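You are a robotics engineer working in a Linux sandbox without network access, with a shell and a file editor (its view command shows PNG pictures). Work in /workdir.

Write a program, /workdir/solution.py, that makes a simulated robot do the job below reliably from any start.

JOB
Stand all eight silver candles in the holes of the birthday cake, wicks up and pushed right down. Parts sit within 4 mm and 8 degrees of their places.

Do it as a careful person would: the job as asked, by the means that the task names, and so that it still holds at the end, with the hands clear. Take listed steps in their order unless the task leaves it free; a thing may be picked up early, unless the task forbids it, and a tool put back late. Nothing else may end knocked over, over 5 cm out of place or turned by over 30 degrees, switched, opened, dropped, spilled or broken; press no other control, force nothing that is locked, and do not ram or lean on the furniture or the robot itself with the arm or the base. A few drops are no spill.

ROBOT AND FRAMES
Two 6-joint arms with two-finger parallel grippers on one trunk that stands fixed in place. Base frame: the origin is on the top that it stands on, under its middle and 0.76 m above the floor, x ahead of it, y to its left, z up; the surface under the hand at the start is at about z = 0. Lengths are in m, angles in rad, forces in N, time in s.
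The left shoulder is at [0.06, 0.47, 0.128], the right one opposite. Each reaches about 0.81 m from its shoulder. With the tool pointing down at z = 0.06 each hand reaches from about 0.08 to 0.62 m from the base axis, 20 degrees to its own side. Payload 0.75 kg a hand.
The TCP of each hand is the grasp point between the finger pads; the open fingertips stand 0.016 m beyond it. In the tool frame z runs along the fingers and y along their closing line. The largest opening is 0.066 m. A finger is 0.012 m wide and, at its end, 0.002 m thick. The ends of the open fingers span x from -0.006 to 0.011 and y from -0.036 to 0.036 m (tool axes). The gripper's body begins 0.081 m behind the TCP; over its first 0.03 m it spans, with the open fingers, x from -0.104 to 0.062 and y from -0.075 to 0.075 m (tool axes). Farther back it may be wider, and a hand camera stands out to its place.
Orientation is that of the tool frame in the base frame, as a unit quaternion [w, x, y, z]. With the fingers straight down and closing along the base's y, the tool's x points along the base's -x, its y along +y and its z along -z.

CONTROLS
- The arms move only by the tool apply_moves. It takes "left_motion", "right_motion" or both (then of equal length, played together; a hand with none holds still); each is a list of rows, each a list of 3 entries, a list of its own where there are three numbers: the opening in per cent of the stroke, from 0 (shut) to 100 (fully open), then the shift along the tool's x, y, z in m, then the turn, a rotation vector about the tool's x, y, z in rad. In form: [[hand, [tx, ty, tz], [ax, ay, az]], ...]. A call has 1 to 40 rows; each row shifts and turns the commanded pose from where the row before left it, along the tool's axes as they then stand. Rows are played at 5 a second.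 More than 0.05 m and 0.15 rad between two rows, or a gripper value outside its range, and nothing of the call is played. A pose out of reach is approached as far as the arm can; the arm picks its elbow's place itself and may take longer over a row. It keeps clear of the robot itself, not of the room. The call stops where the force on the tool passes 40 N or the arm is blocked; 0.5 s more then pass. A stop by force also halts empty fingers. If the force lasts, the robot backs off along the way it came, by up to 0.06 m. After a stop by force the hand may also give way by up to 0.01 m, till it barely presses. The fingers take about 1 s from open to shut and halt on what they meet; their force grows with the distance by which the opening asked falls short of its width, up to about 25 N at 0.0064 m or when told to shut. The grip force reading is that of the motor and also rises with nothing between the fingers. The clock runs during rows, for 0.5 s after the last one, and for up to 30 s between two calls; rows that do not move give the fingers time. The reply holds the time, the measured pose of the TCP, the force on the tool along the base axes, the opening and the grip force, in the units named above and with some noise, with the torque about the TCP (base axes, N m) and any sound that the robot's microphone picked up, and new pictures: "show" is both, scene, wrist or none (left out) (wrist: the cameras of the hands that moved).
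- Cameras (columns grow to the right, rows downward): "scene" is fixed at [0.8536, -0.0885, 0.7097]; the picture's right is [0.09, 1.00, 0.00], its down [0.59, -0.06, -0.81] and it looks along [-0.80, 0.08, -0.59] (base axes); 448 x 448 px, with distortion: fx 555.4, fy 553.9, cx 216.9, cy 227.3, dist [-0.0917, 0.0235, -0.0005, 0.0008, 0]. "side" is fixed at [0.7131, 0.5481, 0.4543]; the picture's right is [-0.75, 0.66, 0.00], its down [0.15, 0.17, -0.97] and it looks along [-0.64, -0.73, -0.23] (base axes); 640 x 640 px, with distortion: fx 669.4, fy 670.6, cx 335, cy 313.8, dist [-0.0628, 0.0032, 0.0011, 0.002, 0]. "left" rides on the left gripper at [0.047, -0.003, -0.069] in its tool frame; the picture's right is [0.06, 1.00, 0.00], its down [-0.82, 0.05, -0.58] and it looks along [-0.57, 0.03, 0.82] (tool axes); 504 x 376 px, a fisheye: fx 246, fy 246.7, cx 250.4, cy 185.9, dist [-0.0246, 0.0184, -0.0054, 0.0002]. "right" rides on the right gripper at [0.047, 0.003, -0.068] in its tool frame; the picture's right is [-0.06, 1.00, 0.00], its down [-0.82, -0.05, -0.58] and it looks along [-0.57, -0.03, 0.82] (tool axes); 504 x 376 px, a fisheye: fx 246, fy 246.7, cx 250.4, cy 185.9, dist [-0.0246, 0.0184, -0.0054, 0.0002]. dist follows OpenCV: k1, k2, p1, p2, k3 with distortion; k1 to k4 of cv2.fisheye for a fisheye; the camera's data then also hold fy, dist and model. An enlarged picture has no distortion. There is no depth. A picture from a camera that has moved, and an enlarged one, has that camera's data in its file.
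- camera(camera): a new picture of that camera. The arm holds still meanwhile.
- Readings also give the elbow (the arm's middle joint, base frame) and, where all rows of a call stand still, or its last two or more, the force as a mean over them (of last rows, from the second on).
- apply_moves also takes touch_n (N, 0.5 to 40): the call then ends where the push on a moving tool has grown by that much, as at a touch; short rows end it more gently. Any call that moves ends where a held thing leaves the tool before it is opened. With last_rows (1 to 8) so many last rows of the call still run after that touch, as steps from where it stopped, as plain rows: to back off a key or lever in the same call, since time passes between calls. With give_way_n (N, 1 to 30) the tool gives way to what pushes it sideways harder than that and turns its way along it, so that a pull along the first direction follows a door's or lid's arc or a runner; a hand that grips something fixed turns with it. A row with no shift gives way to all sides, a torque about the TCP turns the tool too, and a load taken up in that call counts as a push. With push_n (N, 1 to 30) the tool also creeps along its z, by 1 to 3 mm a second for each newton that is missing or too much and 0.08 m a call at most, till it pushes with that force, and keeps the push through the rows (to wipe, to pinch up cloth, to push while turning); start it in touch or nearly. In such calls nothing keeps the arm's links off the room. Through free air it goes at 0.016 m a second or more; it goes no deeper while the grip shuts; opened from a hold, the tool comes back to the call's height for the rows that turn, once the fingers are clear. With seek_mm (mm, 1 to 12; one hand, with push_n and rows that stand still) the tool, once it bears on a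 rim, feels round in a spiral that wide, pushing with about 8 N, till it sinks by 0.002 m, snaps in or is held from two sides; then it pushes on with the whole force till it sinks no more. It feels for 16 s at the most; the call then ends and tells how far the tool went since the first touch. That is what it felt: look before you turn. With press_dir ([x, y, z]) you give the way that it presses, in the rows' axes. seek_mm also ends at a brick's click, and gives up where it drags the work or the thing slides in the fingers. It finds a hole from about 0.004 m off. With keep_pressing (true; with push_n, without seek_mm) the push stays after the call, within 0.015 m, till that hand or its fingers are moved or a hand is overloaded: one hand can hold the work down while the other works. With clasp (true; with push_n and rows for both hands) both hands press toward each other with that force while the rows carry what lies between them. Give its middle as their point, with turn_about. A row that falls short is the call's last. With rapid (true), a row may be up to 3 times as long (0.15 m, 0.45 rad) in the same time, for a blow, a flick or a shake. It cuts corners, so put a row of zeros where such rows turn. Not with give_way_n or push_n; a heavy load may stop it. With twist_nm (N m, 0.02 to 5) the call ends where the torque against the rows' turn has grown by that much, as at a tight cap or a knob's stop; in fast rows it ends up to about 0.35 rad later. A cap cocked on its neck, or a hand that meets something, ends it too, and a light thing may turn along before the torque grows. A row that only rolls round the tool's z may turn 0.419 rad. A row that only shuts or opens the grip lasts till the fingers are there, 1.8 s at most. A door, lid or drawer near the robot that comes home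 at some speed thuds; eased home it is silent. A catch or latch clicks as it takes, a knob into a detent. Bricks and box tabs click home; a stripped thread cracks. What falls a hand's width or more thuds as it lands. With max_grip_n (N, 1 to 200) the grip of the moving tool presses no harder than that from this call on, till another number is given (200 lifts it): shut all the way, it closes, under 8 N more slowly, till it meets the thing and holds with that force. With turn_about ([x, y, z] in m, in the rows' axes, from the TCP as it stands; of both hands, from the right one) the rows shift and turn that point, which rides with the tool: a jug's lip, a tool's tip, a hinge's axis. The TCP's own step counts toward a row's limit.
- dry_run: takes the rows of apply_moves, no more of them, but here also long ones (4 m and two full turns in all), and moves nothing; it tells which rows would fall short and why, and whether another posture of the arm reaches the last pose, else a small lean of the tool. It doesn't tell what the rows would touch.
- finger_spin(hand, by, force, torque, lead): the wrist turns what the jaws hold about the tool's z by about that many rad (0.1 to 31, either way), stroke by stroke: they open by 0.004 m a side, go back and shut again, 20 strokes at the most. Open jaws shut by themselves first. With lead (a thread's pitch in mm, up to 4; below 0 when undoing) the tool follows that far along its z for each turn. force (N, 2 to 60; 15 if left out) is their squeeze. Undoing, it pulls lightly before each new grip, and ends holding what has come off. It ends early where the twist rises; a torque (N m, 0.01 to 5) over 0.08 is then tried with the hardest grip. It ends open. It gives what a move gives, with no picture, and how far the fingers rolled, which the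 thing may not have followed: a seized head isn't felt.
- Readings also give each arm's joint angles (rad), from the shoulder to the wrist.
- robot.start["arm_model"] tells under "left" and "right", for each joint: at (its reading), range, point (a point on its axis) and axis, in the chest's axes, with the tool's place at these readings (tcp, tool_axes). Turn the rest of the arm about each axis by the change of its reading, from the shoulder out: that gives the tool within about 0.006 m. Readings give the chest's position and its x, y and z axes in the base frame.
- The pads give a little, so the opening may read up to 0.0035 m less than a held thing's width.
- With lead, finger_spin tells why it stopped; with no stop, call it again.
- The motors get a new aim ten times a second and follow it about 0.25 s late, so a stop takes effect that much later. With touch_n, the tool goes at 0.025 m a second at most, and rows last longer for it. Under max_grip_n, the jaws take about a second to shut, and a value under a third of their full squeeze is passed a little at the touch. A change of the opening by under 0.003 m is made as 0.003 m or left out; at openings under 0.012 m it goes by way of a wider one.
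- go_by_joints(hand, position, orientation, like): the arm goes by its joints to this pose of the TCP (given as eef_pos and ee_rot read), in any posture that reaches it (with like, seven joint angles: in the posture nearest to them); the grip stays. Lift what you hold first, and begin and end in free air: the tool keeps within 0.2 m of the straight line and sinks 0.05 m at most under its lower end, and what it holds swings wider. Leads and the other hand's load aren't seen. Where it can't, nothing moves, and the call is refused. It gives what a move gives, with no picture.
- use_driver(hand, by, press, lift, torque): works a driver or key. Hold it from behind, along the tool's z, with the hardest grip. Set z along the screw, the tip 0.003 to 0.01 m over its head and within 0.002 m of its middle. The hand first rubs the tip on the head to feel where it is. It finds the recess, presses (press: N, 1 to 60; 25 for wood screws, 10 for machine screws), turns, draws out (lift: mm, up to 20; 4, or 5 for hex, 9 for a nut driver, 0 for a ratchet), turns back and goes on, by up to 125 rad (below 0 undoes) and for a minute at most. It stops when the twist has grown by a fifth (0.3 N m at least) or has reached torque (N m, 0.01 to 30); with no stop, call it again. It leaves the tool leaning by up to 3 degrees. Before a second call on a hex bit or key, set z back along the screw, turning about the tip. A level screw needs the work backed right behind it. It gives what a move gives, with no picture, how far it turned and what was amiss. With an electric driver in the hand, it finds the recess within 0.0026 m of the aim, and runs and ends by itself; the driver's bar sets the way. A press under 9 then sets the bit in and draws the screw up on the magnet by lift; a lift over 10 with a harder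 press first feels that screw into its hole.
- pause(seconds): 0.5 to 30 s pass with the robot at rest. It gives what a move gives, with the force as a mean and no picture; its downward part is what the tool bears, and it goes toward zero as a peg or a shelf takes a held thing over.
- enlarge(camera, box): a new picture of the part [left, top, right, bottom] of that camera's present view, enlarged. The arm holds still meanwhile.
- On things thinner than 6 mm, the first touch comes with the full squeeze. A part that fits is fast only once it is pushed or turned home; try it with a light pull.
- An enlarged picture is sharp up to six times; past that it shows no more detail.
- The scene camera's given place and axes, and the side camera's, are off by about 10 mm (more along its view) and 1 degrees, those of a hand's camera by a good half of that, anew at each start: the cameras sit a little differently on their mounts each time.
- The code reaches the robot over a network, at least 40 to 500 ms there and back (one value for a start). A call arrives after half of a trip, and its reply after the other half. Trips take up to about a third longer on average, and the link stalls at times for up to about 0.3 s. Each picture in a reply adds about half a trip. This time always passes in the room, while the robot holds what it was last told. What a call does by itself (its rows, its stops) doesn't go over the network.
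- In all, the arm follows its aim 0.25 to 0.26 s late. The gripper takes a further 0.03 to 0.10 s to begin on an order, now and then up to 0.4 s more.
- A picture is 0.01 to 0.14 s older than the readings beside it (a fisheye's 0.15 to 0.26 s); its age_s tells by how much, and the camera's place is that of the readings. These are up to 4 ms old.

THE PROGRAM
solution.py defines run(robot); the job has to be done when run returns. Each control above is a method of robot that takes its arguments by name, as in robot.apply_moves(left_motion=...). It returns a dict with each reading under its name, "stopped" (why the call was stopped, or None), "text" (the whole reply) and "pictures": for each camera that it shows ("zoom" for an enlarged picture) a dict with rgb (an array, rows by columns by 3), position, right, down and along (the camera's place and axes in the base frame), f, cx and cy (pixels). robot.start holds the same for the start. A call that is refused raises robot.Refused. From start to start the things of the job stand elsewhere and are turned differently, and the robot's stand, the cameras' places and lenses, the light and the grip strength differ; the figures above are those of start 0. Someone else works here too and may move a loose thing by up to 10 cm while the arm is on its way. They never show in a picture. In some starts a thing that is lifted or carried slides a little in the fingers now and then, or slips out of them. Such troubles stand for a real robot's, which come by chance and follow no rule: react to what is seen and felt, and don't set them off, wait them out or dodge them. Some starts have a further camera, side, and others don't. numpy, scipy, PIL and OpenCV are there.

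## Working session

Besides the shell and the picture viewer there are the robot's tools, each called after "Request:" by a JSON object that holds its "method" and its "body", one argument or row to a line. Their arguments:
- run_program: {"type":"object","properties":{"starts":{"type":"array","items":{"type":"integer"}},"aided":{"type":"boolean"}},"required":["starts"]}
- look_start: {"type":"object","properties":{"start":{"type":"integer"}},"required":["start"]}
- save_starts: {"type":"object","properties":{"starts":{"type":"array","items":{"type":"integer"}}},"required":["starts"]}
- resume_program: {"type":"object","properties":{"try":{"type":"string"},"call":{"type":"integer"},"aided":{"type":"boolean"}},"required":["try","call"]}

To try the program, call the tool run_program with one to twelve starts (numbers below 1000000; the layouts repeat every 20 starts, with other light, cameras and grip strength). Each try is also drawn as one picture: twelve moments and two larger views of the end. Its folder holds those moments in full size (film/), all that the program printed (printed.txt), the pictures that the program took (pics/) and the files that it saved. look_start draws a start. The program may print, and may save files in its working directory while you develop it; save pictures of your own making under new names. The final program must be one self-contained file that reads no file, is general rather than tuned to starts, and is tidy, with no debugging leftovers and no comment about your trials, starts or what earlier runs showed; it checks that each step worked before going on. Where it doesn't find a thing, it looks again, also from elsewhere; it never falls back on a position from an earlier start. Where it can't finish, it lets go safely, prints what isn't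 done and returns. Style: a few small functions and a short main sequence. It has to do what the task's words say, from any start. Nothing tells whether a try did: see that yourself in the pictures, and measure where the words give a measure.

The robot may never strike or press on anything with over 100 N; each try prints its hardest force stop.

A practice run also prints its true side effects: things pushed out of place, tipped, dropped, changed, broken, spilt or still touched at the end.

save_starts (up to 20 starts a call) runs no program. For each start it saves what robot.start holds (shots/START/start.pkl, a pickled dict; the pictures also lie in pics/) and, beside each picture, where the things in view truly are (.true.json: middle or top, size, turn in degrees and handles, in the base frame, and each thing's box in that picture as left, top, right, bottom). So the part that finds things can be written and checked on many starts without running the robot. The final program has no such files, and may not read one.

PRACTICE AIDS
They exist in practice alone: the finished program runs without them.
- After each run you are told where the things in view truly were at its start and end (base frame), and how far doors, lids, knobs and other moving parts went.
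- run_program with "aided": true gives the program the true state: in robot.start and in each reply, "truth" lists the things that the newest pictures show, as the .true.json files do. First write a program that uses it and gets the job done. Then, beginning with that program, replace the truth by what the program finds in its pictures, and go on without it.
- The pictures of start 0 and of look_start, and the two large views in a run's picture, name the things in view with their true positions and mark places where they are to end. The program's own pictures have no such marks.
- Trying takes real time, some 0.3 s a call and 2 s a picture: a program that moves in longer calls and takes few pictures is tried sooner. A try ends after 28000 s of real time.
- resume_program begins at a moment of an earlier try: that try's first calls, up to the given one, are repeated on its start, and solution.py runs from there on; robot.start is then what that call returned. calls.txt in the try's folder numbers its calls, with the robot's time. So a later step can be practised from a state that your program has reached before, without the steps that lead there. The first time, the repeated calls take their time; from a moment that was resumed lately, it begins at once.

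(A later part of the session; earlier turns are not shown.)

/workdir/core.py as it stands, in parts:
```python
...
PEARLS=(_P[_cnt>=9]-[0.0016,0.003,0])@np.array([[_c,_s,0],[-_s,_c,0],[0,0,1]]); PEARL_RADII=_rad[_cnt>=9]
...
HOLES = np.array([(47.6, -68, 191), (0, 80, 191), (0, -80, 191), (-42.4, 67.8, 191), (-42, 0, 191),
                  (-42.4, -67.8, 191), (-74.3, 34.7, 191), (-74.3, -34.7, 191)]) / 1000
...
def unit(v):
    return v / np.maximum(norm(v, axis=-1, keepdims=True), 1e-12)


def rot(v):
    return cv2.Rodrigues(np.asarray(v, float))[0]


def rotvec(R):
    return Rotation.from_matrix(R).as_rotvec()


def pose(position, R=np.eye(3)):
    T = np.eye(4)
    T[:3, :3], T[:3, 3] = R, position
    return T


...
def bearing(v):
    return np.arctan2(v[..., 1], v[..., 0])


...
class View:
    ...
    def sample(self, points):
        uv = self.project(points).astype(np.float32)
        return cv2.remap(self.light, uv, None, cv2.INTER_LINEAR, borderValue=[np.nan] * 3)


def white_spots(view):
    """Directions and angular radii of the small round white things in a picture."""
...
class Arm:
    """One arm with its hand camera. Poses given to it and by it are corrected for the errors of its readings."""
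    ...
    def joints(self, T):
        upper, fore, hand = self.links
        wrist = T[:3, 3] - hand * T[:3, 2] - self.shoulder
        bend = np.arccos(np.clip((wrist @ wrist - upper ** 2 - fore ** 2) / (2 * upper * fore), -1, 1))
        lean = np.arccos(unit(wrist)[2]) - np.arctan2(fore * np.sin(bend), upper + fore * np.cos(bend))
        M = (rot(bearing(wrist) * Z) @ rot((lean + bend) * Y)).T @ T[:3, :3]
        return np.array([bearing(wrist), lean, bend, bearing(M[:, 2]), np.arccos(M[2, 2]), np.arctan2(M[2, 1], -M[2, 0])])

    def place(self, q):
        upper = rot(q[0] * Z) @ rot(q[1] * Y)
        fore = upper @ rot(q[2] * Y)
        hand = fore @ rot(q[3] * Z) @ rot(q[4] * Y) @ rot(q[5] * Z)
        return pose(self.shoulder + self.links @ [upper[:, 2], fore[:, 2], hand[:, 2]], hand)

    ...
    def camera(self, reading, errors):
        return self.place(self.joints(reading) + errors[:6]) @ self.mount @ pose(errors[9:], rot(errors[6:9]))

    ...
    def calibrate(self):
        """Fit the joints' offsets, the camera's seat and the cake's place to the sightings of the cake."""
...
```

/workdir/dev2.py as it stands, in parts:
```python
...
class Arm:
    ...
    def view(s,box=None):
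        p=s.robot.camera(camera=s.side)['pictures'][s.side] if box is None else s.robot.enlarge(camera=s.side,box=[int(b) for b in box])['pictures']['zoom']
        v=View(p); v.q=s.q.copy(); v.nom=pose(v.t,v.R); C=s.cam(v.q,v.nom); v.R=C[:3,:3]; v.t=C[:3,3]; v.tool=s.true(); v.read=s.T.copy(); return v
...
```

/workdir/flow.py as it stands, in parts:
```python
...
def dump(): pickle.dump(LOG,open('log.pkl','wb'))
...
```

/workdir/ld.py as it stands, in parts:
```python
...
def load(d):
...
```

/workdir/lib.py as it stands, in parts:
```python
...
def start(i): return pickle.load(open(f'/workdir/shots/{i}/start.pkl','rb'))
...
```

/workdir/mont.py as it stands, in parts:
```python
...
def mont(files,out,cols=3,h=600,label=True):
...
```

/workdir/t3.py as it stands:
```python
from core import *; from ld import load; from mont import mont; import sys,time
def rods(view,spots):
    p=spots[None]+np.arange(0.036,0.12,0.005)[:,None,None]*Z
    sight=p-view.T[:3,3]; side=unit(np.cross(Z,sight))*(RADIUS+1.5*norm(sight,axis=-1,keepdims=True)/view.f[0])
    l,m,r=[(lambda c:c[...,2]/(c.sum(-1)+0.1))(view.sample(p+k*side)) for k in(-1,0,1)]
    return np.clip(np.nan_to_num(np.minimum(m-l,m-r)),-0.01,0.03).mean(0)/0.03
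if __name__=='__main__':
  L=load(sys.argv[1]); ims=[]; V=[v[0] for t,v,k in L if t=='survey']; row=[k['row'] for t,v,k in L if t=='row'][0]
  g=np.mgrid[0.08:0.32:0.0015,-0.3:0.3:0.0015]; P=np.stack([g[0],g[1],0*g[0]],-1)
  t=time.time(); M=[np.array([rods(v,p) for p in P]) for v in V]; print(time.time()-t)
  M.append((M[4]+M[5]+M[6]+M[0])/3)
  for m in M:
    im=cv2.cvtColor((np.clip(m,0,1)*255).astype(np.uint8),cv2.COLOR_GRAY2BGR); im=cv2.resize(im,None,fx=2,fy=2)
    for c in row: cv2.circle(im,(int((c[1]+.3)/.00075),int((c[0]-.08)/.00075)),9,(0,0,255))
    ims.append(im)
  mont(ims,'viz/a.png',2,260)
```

View /workdir/viz/a.png

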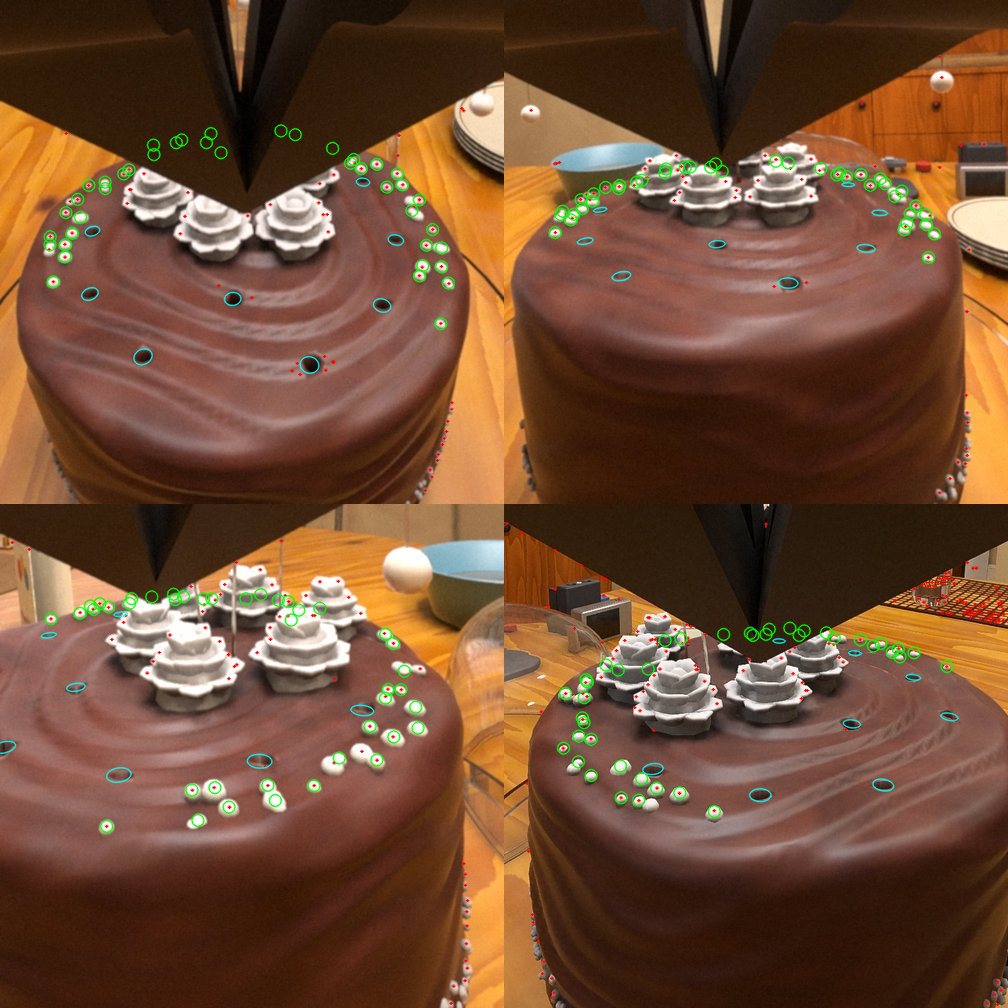

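```bash
cd /workdir && cat > t5.py <<'E'
from core import *; from ld import load; from mont import mont; import sys
rows=[]
for d in sys.argv[1:]:
  S=[(V[1],kw) for tag,V,kw in load(d) if tag=='sight']
  cols=[]
  for v,kw in S:
    v.T=kw['T']; col=[]
    for h in HOLES:
        f=unit((h-v.T[:3,3])*[1,1,0]); s=np.cross(f,Z); g=np.mgrid[-30:30,-30:30]*0.00025
        im=(np.nan_to_num(v.sample(h-g[0][...,None]*f+g[1][...,None]*s))**2*255*1.5).clip(0,255).astype(np.uint8)[...,::-1].copy()
        for a in range(0,360,30): cv2.ellipse(im,(30,30),(15,15),0,a,a+5,(255,255,0),1)
        col.append(im)
    cols.append(np.vstack(col))
  rows.append(np.hstack(cols))
cv2.imwrite('viz/a.png',np.hstack(rows))
E
python3 t5.py 013_start25 013_start32
```

```text
(no output)
```

View /workdir/viz/a.png

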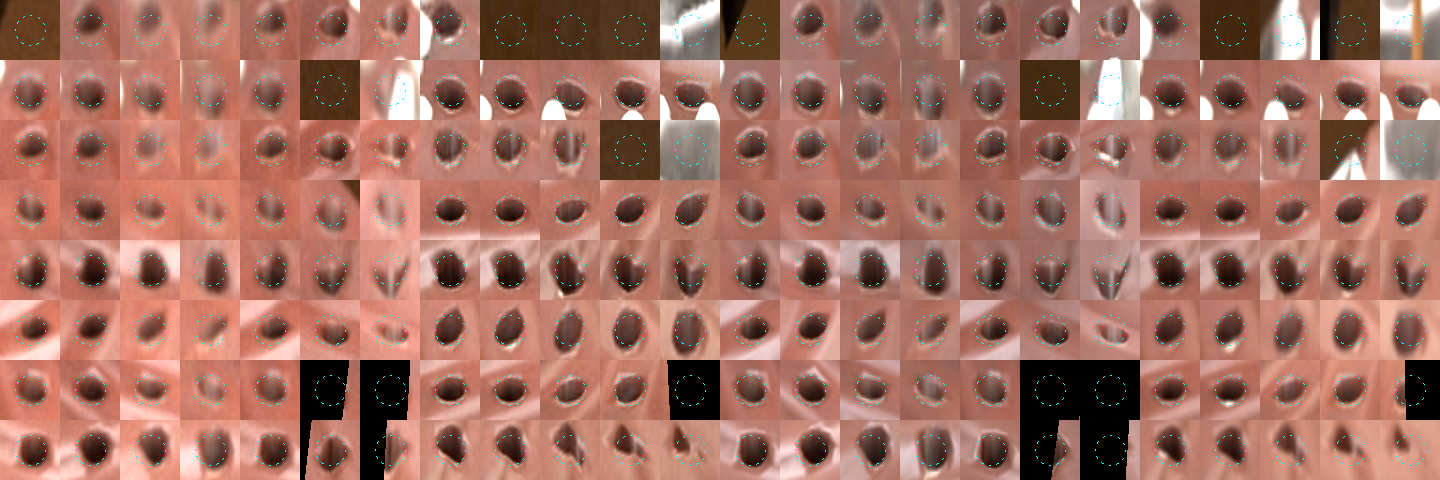

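```bash
cd /workdir && cat > ba3.py <<'E'
import core
from core import *; from ld import load; import sys,glob,pickle
from scipy.sparse import lil_matrix
np.set_printoptions(precision=2,suppress=True,linewidth=200)
S=[(V[1],kw['T']) for d in sorted(glob.glob('runs/01[34]_*')) for tag,V,kw in load(d[5:]) if tag=='sight']
SP=[white_spots(v) for v,_ in S]; T=[t for _,t in S]
# whiteness top view from steep views
g=np.mgrid[-.115:.115:.00025,-.115:.115:.00025]; acc=[]
for (v,_),t in zip(S,T):
    v.T=t
    if t[2,3]>0.345: acc.append(v.sample(np.stack([g[0],g[1],0*g[0]+.193],-1)).min(-1))
acc=np.array(acc); acc[acc<0.16]=np.nan; im=(np.nan_to_num(np.nanmedian(acc,0))*255).astype(np.uint8); im=cv2.cvtColor(im,cv2.COLOR_GRAY2BGR); print(len(acc))
for i,p in enumerate(PEARLS): cv2.circle(im,(int((p[1]+.115)/.00025),int((p[0]+.115)/.00025)),2,(0,0,255),-1)
for p in HOLES: cv2.circle(im,(int((p[1]+.115)/.00025),int((p[0]+.115)/.00025)),15,(255,255,0),1)
cv2.imwrite('viz/a.png',im); print(PEARL_RADII*1e3)
E
python3 ba3.py 2>&1 | grep -v Warn
```

```text
  acc=np.array(acc); acc[acc<0.16]=np.nan; im=(np.nan_to_num(np.nanmedian(acc,0))*255).astype(np.uint8); im=cv2.cvtColor(im,cv2.COLOR_GRAY2BGR); print(len(acc))
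21
[2.69 2.9  1.94 2.5  1.66 2.75 2.02 3.52 1.51 1.57 2.02 2.29 1.82 1.7  2.03 2.09 2.28 3.16 3.36 2.49 3.19 2.16 3.21 2.87 1.68 2.09 3.11 1.75 1.99 1.91 2.55 2.53 3.2  3.02 1.79 2.97 1.77 3.24 3.24
 1.6  2.91]
```

View /workdir/viz/a.png

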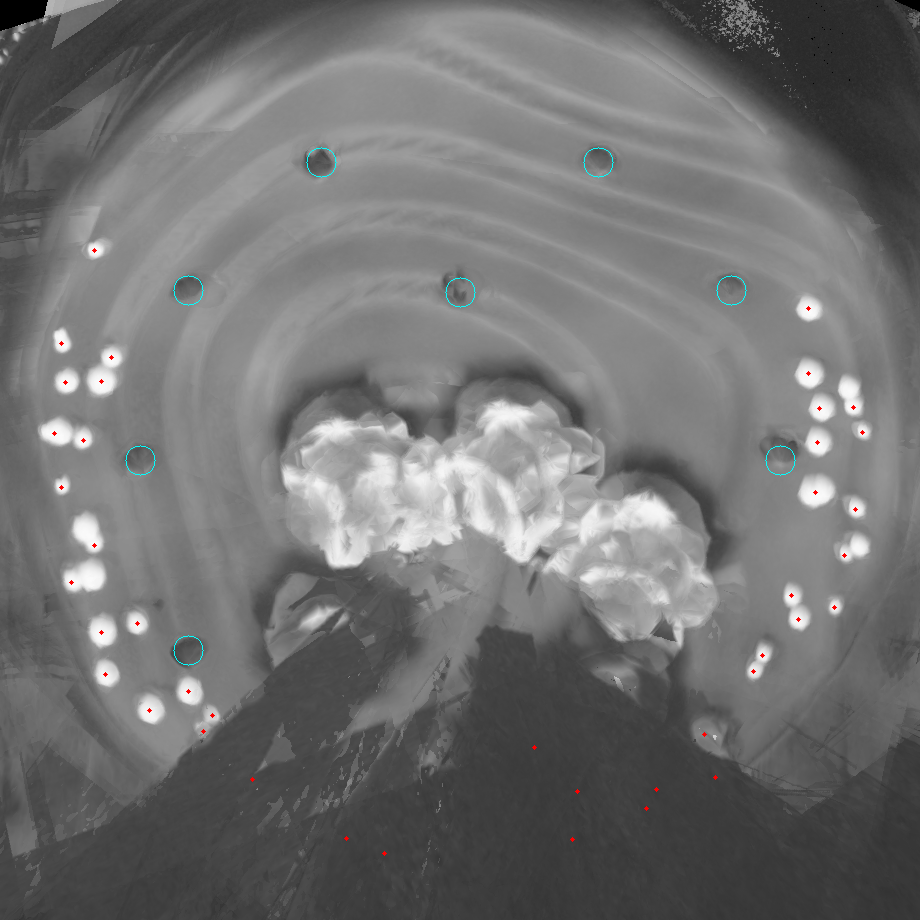

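```bash
cd /workdir && cat > ba4.py <<'E'
import core
from core import *; from ld import load; import sys,glob,pickle,time
np.set_printoptions(precision=2,suppress=True,linewidth=200)
K=16
def rims(view,P,R,slack):
    """returns index, normal (cake frame), gap (m), weight"""
    sight=P-view.T[:3,3]; far=norm(sight,axis=1); e=sight/far[:,None]
    s=unit(np.cross(e,Z)); u=np.cross(s,e); a=np.radians(np.linspace(-30,210,K))[:,None]
    n=np.cos(a)*s[:,None]+np.sin(a)*u[:,None]
    out=unit(sight[:,None]+(R[:,None,None]+0.0006)*n)
    free=(norm(out[:,:,None]-e,axis=-1)*far>R+0.0002).all(2)
    off=np.linspace(-1,1,21)*(slack+0.0004)
    i,k=np.nonzero(free); n=n[i,k]
    white=np.nan_to_num(view.sample(P[i,None]+(R[i,None]+off)[...,None]*n[:,None]).min(2),nan=-1)
    drop=np.maximum(-np.diff(white),0)**3+1e-12
    gap=drop@(off[1:]+off[:-1])/2/drop.sum(1)
    step=white[:,:8].max(1)-white[:,-8:].min(1)
    w=np.clip((step-0.12)/0.15,0,1)*(white.min(1)>=0)*(white[:,:8].max(1)>0.55)
    return i,n,gap,w
def refine(view,P,R,guess,trust=0.01,slacks=(0.0016,0.0012,0.0009,0.0007,0.0007)):
    view.T=guess; grow=0
    prior=np.diag([(0.0003/trust*0.25)**2]*3+[(0.0003/trust)**2]*3+[1.0])
    for slack in slacks:
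        i,n,gap,w=rims(view,P,R+grow,slack)
        w=w/(1+(3*gap/slack)**2)**2
        J=np.c_[-np.cross(P[i]-view.T[:3,3],n),-n,np.ones(len(n))]
        back=np.r_[rotvec(guess[:3,:3]@view.T[:3,:3].T),guess[:3,3]-view.T[:3,3],-grow]
        x=np.linalg.solve(J.T*w@J+prior*4,J.T*w@gap+prior*4@back)
        view.T=pose(view.T[:3,3]+x[3:6],rot(x[:3])@view.T[:3,:3]); grow+=x[6]
    return (w*(np.abs(gap)<0.0003)).sum()/K,grow,(i,n,gap,w,J)
if __name__=='__main__':
    S=[(V[1],kw['T']) for d in sorted(glob.glob('runs/01[34]_*')) for tag,V,kw in load(d[5:]) if tag=='sight']
    P,R=PEARLS.copy(),PEARL_RADII.copy()
    px=lambda c,r:np.array([r*.00025-.115,c*.00025-.115,.193])
    for c,r in ((61,343),(55,433),(815,492)):
        k=norm(P-px(c,r),axis=1).argmin(); P=np.delete(P,k,0); R=np.delete(R,k)
    for c,r,rad in ((848,387,2.6),(858,545,2.8),(86,527,3.3),(91,575,3.5),(61,336,1.6),(62,344,1.9),(47,433,1.7),(59,432,3.3),(807,492,2),(818,491,3.4),(714,738,1.8)):
        P=np.vstack([P,px(c,r)]); R=np.r_[R,rad/1000]
    for v,T in S: v.T=T
    for it in range(12):
        N=len(P); H=np.zeros((4*N,4*N)); b=np.zeros(4*N); sc=[]; gr=[]; cnt=np.zeros(N); rs=[]
        for v,T in S:
            s,g,(i,n,gap,w,J)=refine(v,P,R,v.T,0.05,(0.0012,0.0009,0.0007,0.0007) if it<4 else (0.0007,)*3); sc.append(s); gr.append(g)
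            B=np.zeros((len(i),4*N)); B[np.arange(len(i))[:,None],4*i[:,None]+np.arange(4)]=np.c_[n,np.ones(len(n))]
            C=J.T*w@J+1e-6*np.eye(7); C[6,6]+=5; E=B.T*w@J; H+=B.T*w@B-E@np.linalg.solve(C,E.T); b+=B.T*w@gap-E@np.linalg.solve(C,J.T*w@gap); np.add.at(cnt,i,w); rs.append(np.sqrt((w*gap**2).sum()/w.sum()))
        x=np.linalg.solve(H+0.7*np.eye(4*N),b).reshape(-1,4); P=P+x[:,:3]; R=R+x[:,3]
        print(it,np.mean(sc).round(1),np.min(sc).round(1),np.std(gr)*1e3,np.mean(rs)*1e3,np.abs(x).max()*1e3)
    print(np.c_[P*1e3,R*1e3,cnt]); print(np.array(sc))
    pickle.dump((P,R,cnt,[v.T for v,_ in S]),open('ba4.pkl','wb'))
E
time python3 ba4.py
```

```text
0 11.9 8.3 0.053358674744462646 0.13149736098587744 0.3822102257149339
1 15.4 11.2 0.04537437436119718 0.10447442038465035 0.32934150208346324
2 17.1 12.5 0.037015546454523415 0.090509029424216 0.24277228999196104
3 17.7 12.7 0.03240550073938173 0.0848115616399818 0.11025466246658017
4 17.9 12.8 0.02832925008911605 0.08241098317185215 0.10161219700735626
5 18.0 12.9 0.027512423728389284 0.08120505942430807 0.1154694714958907
6 18.0 12.9 0.02780724134712991 0.08033238025195011 0.15237476042540368
7 18.1 12.9 0.027968197659684415 0.07970317000203528 0.17305512185867522
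8 18.1 13.0 0.028170991386157855 0.07911494789780087 0.15553959248181015
9 18.2 13.0 0.02803245542747598 0.07877984061349573 0.1855441128855952
10 18.2 13.1 0.027579772555607025 0.07836759657090905 0.1722799398911553
11 18.3 13.2 0.02727301602746354 0.07805767885529688 0.11386627873574719
[[ -37.74   87.09  192.9     2.82  395.11]
 [ -21.45   87.18  192.97    3.18  297.89]
 [ -13.39   98.08  192.76    2.25  269.67]
 [ -12.94   90.27  192.9     2.94  301.6 ]
 [  -6.77  100.61  192.81    1.64  390.4 ]
 [  -4.46   89.42  192.95    2.99  360.91]
 [  12.33   98.92  192.89    2.02  345.76]
 [  23.8    96.27  192.81    1.7   293.85]
 [  36.98   93.63  192.98    1.53  327.9 ]
 [  34.22   82.84  192.87    2.14  222.8 ]
 [  39.63   84.57  192.84    2.54  313.25]
 [ -52.3   -91.41  192.89    1.91  431.56]
 [  48.92   75.53  192.83    1.83  168.83]
 [  52.82   73.41  192.78    1.94  231.17]
 [ -25.47  -87.34  193.01    2.36  212.16]
 [ -19.95  -89.75  192.97    3.41  291.98]
 [  68.04   60.54  193.      3.27   80.36]
 [ -19.54  -98.43  192.87    2.77  336.12]
 [  79.27   63.71  192.78    3.24  152.35]
 [  -5.09  -94.46  192.81    2.31  293.34]
 [  82.18   49.23  192.75    2.96   75.95]
 [  86.92   46.64  192.75    1.71  143.07]
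 [  72.2    17.48  193.35    2.58   11.65]
 [  82.78   29.72  193.17    2.94   39.23]
 [   6.86  -99.67  192.81    1.81  340.09]
 [  20.96  -91.66  192.81    2.18  187.51]
 [  94.78   28.13  192.86    1.88   83.24]
 [  30.25  -96.87  192.74    2.53  201.69]
 [  40.97  -80.81  192.82    2.56  257.08]
 [  42.88  -89.46  192.84    3.37  205.7 ]
 [  57.85  -67.78  192.85    3.11  193.44]
 [  63.8   -61.95  192.94    1.8   117.99]
 [  53.5   -88.39  192.86    2.98  205.77]
 [  67.6   -64.13  192.78    1.99  160.46]
 [  62.45  -77.4   192.82    3.27  233.27]
 [  98.11  -18.62  192.68    3.45  112.41]
 [  80.4   -51.56  192.97    1.75   57.03]
 [  94.52  -28.13  192.68    2.92   98.11]
 [ -17.69   96.95  192.86    2.55  224.76]
 [  21.68   99.63  192.94    2.27  256.31]
 [  17.12  -93.75  192.91    3.15  211.75]
 [  28.91  -92.25  192.96    3.36  190.58]
 [ -30.68 -100.17  192.99    1.64  197.25]
 [ -28.76  -99.61  192.85    1.99  326.68]
 [  -6.72 -103.21  192.86    1.94  177.95]
 [  -6.5  -100.07  192.41    3.05  149.59]
 [   8.15   87.86  192.94    3.14  243.69]
 [   7.53   89.79  193.58    3.13  109.82]
 [  69.92   62.61  193.03    2.77   61.28]]
[20.1  23.48 19.49 15.28 21.91 15.43 16.94 15.46 13.17 13.23 15.09 17.55 19.48 23.67 18.99 15.74 22.81 16.17 16.93 21.61 18.33 17.15 15.87 18.68 20.13 24.3  17.57 15.3  22.92 15.58 15.97 21.26 19.88
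 18.27 16.94 17.08]
real	0m5.531s
user	0m10.107s
sys	0m0.203s
```

```bash
cd /workdir && sed -i 's|x=np.linalg.solve(H+0.7\*np.eye(4\*N),b).reshape(-1,4)|P[:,2]=.19285 if it==2 else P[:,2]; x=np.linalg.solve(H+np.diag(np.tile([.7,.7,1e6 if it>=2 else .7,.7],N)),b).reshape(-1,4)|; s|print(np.c_\[P\*1e3,R\*1e3,cnt\]); ||' ba4.py && python3 ba4.py | tail -4 && cat > t6.py <<'E'
import core
from core import *; from ld import load; import sys,glob,pickle,lib
np.set_printoptions(precision=2,suppress=True,linewidth=200)
P,R,cnt,TT=pickle.load(open('ba4.pkl','rb')); k=0
class Rb: pass
ALL=[]
for d in sorted(glob.glob('runs/013_*')):
    S=[(V[1],kw) for tag,V,kw in load(d[5:]) if tag=='sight']
    for side in ('right','left'):
        r=Rb(); r.start=lib.start(int(d.split('start')[1])%20); A=Arm(r,side)
        for j,(v,kw) in enumerate(S):
            if kw['side']==side: A.sights.append((v.reading,TT[k+j]))
        rms=A.calibrate(); print(d,side,'rms %.2f'%rms,np.degrees(A.errors[:9]),A.errors[9:]*1e3,A.cake[:3,3]*1e3)
        if side=='right':
          for rd,seen in A.sights:
            g=inv(A.camera(rd,A.errors))@A.cake@seen; print('    ',g[:3,3]*1e3,np.degrees(rotvec(g[:3,:3])))
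    for j,(v,kw) in enumerate(S): v.T=TT[k+j]; ALL.append(v)
    k+=len(S)
rows=[]
for h in HOLES:
    N=[];G=[];row=[]
    for v in ALL:
        f=unit((h-v.T[:3,3])*[1,1,0]); s=np.cross(f,Z); el=np.arcsin(unit(v.T[:3,3]-h)[2])
        g=np.mgrid[-12:13,-70:71]*0.0001; im=v.sample(h-g[0][...,None]*f*1.5+g[1][...,None]*s).mean(-1)
        pr=im.mean(0); 
        if np.isnan(pr).any() or el<0.6 or pr.max()>0.7 or pr.max()-pr.min()<0.12: continue
        dd=np.gradient(ndimage.gaussian_filter1d(pr,2)); l=dd[15:55].argmin()+15; r=dd[85:125].argmax()+85
        N.append(s[:2]); G.append(((l+r)/2-70)*0.1); row.append((r-l)*0.1)
    N=np.array(N);G=np.array(G)
    x=least_squares(lambda x:N@x-G,[0,0],loss='soft_l1',f_scale=.1); print(h*1e3,len(G),x.x,'->',h[:2]*1e3+x.x,'rms',x.fun.std().round(2),'dia',np.median(row),np.linalg.svd(N)[1])
E
python3 t6.py
```

```text
10 18.2 13.1 0.02588811333348399 0.07841450770078892 0.13600925250924048
11 18.2 13.2 0.025871763540367076 0.07814447773584812 0.16075410173130053
[20.29 23.58 19.17 15.23 21.66 15.09 16.28 15.61 13.18 13.28 14.91 17.65 19.67 23.56 18.82 15.67 22.58 16.07 16.9  21.89 18.51 17.41 15.5  18.65 20.14 24.15 17.59 15.15 23.   15.31 15.49 21.25 20.12
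 18.38 16.85 16.85]
runs/013_start20 right rms 0.49 [ 0.    0.17  0.12  0.74  0.31 -0.22 -0.93 -0.    0.06] [-6.33 -1.94 -4.04] [469.11 -67.8   -0.02]
     [-0.01  0.07  0.05] [ 0.04 -0.    0.02]
     [-0.03  0.02 -0.  ] [-0.01  0.03  0.01]
     [ 0.02 -0.29 -0.19] [-0.1   0.01  0.05]
     [-0.09 -0.28  0.2 ] [ 0.   -0.01 -0.06]
     [-0.03 -0.35  0.04] [ 0.03  0.   -0.  ]
     [ 0.14  0.41 -0.27] [-0.01  0.02  0.01]
     [-0.08  0.42  0.1 ] [-0.01 -0.04 -0.02]
runs/013_start20 left rms 0.66 [ 0.    0.33 -0.02  0.94  2.    1.1   0.12 -0.06  0.01] [-1.56  2.75 11.08] [470.11 -67.16  -0.02]
runs/013_start25 right rms 0.79 [ 0.   -0.22  0.02  0.88 -0.92  4.7   0.68 -0.12  0.02] [0.44 0.42 2.12] [471.55 -66.45   0.4 ]
     [-0.73  0.04  0.65] [-0.04 -0.   -0.02]
     [-0.27  0.65  0.13] [ 0.06 -0.02  0.03]
     [ 0.46  0.66 -0.76] [ 0.09 -0.06  0.01]
     [ 0.59  0.49 -0.49] [ 0.04 -0.04  0.02]
     [-0.25 -0.11  0.11] [-0.05  0.01  0.01]
     [-0.18 -0.92  0.34] [-0.04  0.06  0.  ]
     [ 0.38 -1.3  -0.02] [-0.02  0.05 -0.05]
runs/013_start25 left rms 0.79 [ 0.    0.32 -0.2   1.25 -1.78  1.04  0.17 -0.32 -0.16] [-1.63 -1.85  9.49] [482.74 -67.47   0.03]
runs/013_start32 right rms 1.37 [ 0.   -0.27 -0.28  1.93 -1.36  2.87  0.16  0.25  0.2 ] [ 4.31  0.69 -9.65] [471.06 -62.69   0.42]
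     [-1.31  0.08  0.39] [-0.02  0.03 -0.01]
     [-0.23  0.93  0.18] [ 0.09 -0.06  0.03]
     [ 0.74  1.6  -0.81] [ 0.14 -0.09  0.02]
     [ 0.84  0.9  -0.59] [-0.02 -0.    0.  ]
     [-0.31 -0.45  0.08] [-0.05  0.02 -0.03]
     [-0.17 -2.19  0.71] [-0.1   0.03 -0.01]
     [ 0.31 -2.72 -0.16] [-0.01  0.08  0.  ]
runs/013_start32 left rms 0.40 [ 0.    0.16 -0.23 -1.75 -1.22  1.1   0.27 -0.31 -0.13] [-4.34  1.18 -5.85] [470.99 -76.95  -0.08]
[ 47.6 -68.  191. ] 4 [ 0.84 -0.04] -> [ 48.44 -68.04] rms 0.04 dia 6.45 [1.93 0.53]
[  0.  80. 191.] 12 [-0.35  0.28] -> [-0.35 80.28] rms 0.16 dia 7.200000000000001 [2.65 2.23]
[  0. -80. 191.] 12 [ 0.52 -0.5 ] -> [  0.52 -80.5 ] rms 0.28 dia 5.0 [3.1  1.54]
[-42.4  67.8 191. ] 17 [0.34 0.01] -> [-42.06  67.81] rms 0.1 dia 6.300000000000001 [3.   2.83]
[-42.   0. 191.] 12 [ 0.03 -0.73] -> [-41.97  -0.73] rms 0.19 dia 6.800000000000001 [3.1  1.55]
[-42.4 -67.8 191. ] 16 [ 1.18 -0.58] -> [-41.22 -68.38] rms 0.18 dia 6.1000000000000005 [2.86 2.8 ]
[-74.3  34.7 191. ] 20 [ 0.07 -0.52] -> [-74.23  34.18] rms 0.23 dia 5.85 [3.26 3.06]
[-74.3 -34.7 191. ] 9 [ 0.4  -1.29] -> [-73.9  -35.99] rms 0.17 dia 4.800000000000001 [2.6  1.49]
```

```bash
cd /workdir && cat > t7.py <<'E'
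import core
from core import *; from ld import load; import sys,glob,pickle,lib
np.set_printoptions(precision=2,suppress=True,linewidth=200)
P,R,cnt,TT=pickle.load(open('ba4.pkl','rb')); k=0
class Rb: pass
for d in sorted(glob.glob('runs/013_*')):
    S=[(V[1],kw) for tag,V,kw in load(d[5:]) if tag=='sight']
    for side in ('right','left'):
        r=Rb(); r.start=lib.start(int(d.split('start')[1])%20); A=Arm(r,side)
        for j,(v,kw) in enumerate(S):
            if kw['side']==side: A.sights.append((v.reading,TT[k+j]))
        A.calibrate(); L0=A.links.copy(); Q=[A.joints(rd) for rd,_ in A.sights]
        for name in ('none','links','scale','gain','sag','tilt','z'):
          def mis(x):
            cake=pose(x[12:15],rot(x[15]*Z)); e=x[16:]; out=[]
            for q,(rd,seen) in zip(Q,A.sights):
                seen=seen.copy(); q=q+x[:6]; A.links=L0
                if name=='links': A.links=L0+e[:3]*0.003
                if name=='scale': seen[:3,3]=(seen[:3,3]-.193*Z)*(1+e[0]*.005)+.193*Z
                if name=='gain': q=q+0.01*e[:6]*(q-np.mean(Q,0))
                if name=='sag': q=q+0.02*np.array([0,e[0]*np.sin(q[1])+e[1]*np.sin(q[1]+q[2]),e[2]*np.sin(q[1]+q[2]),0,e[3]*np.sin(q[1]+q[2]+q[4]),0])
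                if name=='tilt': cake=pose(x[12:15],rot([e[0]*.01,e[1]*.01,x[15]]))
                g=inv(A.place(q)@A.mount@pose(x[9:12],rot(x[6:9])))@cake@seen
                out+=[g[:3,3]/.0005,rotvec(g[:3,:3])/.002]
            spread = [0.005, 0.015, 0.02, 0.03, 0.03, 0.05] + [0.008] * 3 + [0.006] * 3
            return np.concatenate(out+[x[:12]/spread,[x[14]/(.0005 if name!='z' else .01)],e])
          f=least_squares(mis,np.r_[A.errors,A.cake[:3,3],bearing(A.cake[:3,0]),np.zeros(6)]); n=6*len(Q)
          print(d[5:],side,name,'rms %.2f cost %.1f'%(f.fun[:n].std(),2*f.cost),np.degrees(f.x[:9]).round(1),(f.x[9:15]*1e3).round(1),f.x[16:].round(1))
        A.links=L0
    k+=len(S)
E
python3 t7.py | grep right
```

```text
013_start20 right none rms 0.35 cost 11.3 [ 0.   0.2  0.1  0.7  0.3 -0.2 -0.9  0.   0. ] [ -6.4  -2.   -4.1 469.1 -67.9  -0. ] [0. 0. 0. 0. 0. 0.]
013_start20 right links rms 0.35 cost 11.2 [ 0.   0.2  0.1  0.7  0.3 -0.2 -0.9  0.   0. ] [ -6.4  -2.3  -3.4 469.5 -67.5  -0. ] [ 0.1  0.1 -0.1  0.   0.   0. ]
013_start20 right scale rms 0.35 cost 11.2 [ 0.   0.2  0.1  0.7  0.3 -0.2 -0.9  0.   0. ] [ -6.4  -2.   -3.9 469.1 -67.8  -0. ] [-0.1  0.   0.   0.   0.   0. ]
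013_start20 right gain rms 0.32 cost 9.7 [-0.   0.2  0.1  0.7  0.3 -0.2 -0.8 -0.   0. ] [ -6.3  -2.   -3.9 469.4 -67.6   0. ] [ 0.1  0.1  0.1  0.3 -0.1  0.1]
013_start20 right sag rms 0.33 cost 10.8 [ 0.   0.1  0.1  0.7  0.2 -0.2 -0.9  0.   0. ] [ -6.4  -1.9  -3.9 469.3 -67.6  -0. ] [-0.   0.1 -0.   0.2  0.   0. ]
013_start20 right tilt rms 0.26 cost 8.4 [ 0.   0.1  0.2  0.8  0.3 -0.2 -0.8  0.1  0.1] [ -6.5  -1.   -4.5 467.4 -68.2  -0.1] [-0.1  0.4  0.   0.   0.   0. ]
013_start20 right z rms 0.35 cost 11.3 [-0.   0.2  0.1  0.7  0.3 -0.2 -0.9  0.   0. ] [ -6.4  -2.   -4.  469.1 -67.8  -0.2] [0. 0. 0. 0. 0. 0.]
013_start25 right none rms 0.82 cost 34.5 [ 0.  -0.2  0.1  0.9 -0.9  4.7  0.7 -0.1  0. ] [  0.5   0.4   2.  471.4 -66.6   0.4] [0. 0. 0. 0. 0. 0.]
013_start25 right links rms 0.77 cost 31.4 [-0.  -0.3  0.1  0.9 -0.9  4.6  0.7 -0.1  0.1] [  0.6   1.2   1.8 471.6 -66.2   0.3] [-0.4  0.3  0.1  0.   0.   0. ]
013_start25 right scale rms 0.82 cost 34.5 [ 0.  -0.2  0.1  0.9 -0.9  4.7  0.7 -0.1  0. ] [  0.5   0.4   2.2 471.5 -66.6   0.4] [-0.2  0.   0.   0.   0.   0. ]
013_start25 right gain rms 0.68 cost 25.2 [ 0.  -0.4  0.3  0.9 -0.7  4.6  0.4 -0.1  0.1] [  0.5   0.7   3.7 471.3 -66.9   0.2] [ 0.7  0.1  0.3 -0.4  0.2  0.3]
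013_start25 right sag rms 0.78 cost 31.7 [ 0.   0.   0.   0.9 -0.8  4.6  0.7 -0.1  0.1] [  0.5   0.4   2.  471.5 -66.3   0.4] [-0.2 -0.2  0.  -0.2  0.   0. ]
013_start25 right tilt rms 0.31 cost 10.4 [-0.  -0.1 -0.   0.7 -0.9  4.5  0.7 -0.2 -0. ] [  0.4   1.2   2.1 473.1 -68.5   0.2] [-0.6 -0.2  0.   0.   0.   0. ]
013_start25 right z rms 0.71 cost 27.5 [-0.  -0.4  0.1  0.9 -0.8  4.6  0.7 -0.1  0.1] [  0.4   2.8   0.7 470.6 -67.5   4. ] [0. 0. 0. 0. 0. 0.]
013_start32 right none rms 1.44 cost 94.9 [-0.  -0.4 -0.2  1.9 -1.4  2.9  0.2  0.2  0.2] [  4.6   0.3 -10.  470.4 -63.1   0.5] [0. 0. 0. 0. 0. 0.]
013_start32 right links rms 1.39 cost 88.6 [ 0.  -0.4 -0.1  1.9 -1.4  2.8  0.2  0.3  0.2] [  4.7  -0.   -7.7 472.  -61.4   0.4] [-0.3  0.7 -0.5  0.   0.   0. ]
013_start32 right scale rms 1.43 cost 94.1 [-0.  -0.4 -0.2  1.9 -1.4  2.9  0.2  0.2  0.2] [  4.6   0.2  -9.  470.6 -63.    0.6] [-0.7  0.   0.   0.   0.   0. ]
013_start32 right gain rms 1.31 cost 80.5 [-0.  -0.6  0.   2.  -1.1  2.8 -0.1  0.3  0.3] [  4.5   0.7  -7.7 470.6 -63.3   0.2] [ 1.   0.1  0.5 -0.4  0.4  0.4]
013_start32 right sag rms 1.39 cost 88.9 [-0.  -0.1 -0.2  1.9 -1.2  2.8  0.2  0.3  0.2] [  4.6   0.4 -10.  470.5 -62.7   0.5] [-0.3 -0.1 -0.  -0.3  0.   0. ]
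013_start32 right tilt rms 0.30 cost 11.1 [-0.  -0.1 -0.3  1.6 -1.3  2.6  0.2  0.   0.1] [  4.5   1.4  -9.8 473.9 -66.4   0.1] [-1.1 -0.5  0.   0.   0.   0. ]
013_start32 right z rms 1.34 cost 83.8 [-0.  -0.6 -0.1  1.9 -1.3  2.8  0.2  0.3  0.2] [  4.4   3.4 -11.7 469.3 -64.2   5.1] [0. 0. 0. 0. 0. 0.]
```

```bash
cd /workdir
cat > t8.py <<'E'
from core import *; from ld import load; from mont import mont; import sys
H=[(V,kw) for tag,V,kw in load('012_start0') if tag=='hover']; ims=[]
for i in (2,5): 
    V,kw=H[i]; print([v.rgb.shape for v in V],[v.f[0] for v in V],kw.keys())
    ims+=[V[j].rgb[::-1,::-1,::-1].copy() for j in (0,1,4)]
mont(ims,'viz/a.png',3,450)
E
python3 t8.py
```

```text
[(376, 504, 3), (504, 504, 3), (376, 504, 3), (504, 504, 3), (504, 504, 3)] [np.float64(246.0), np.float64(985.4), np.float64(246.0), np.float64(499.0), np.float64(1111.2)] dict_keys(['i', 'foot', 'axis', 'cake', 'cakeL'])
[(376, 504, 3), (504, 504, 3), (376, 504, 3), (504, 504, 3), (504, 504, 3)] [np.float64(246.0), np.float64(988.5), np.float64(246.0), np.float64(496.3), np.float64(1173.6)] dict_keys(['i', 'foot', 'axis', 'cake', 'cakeL'])
```

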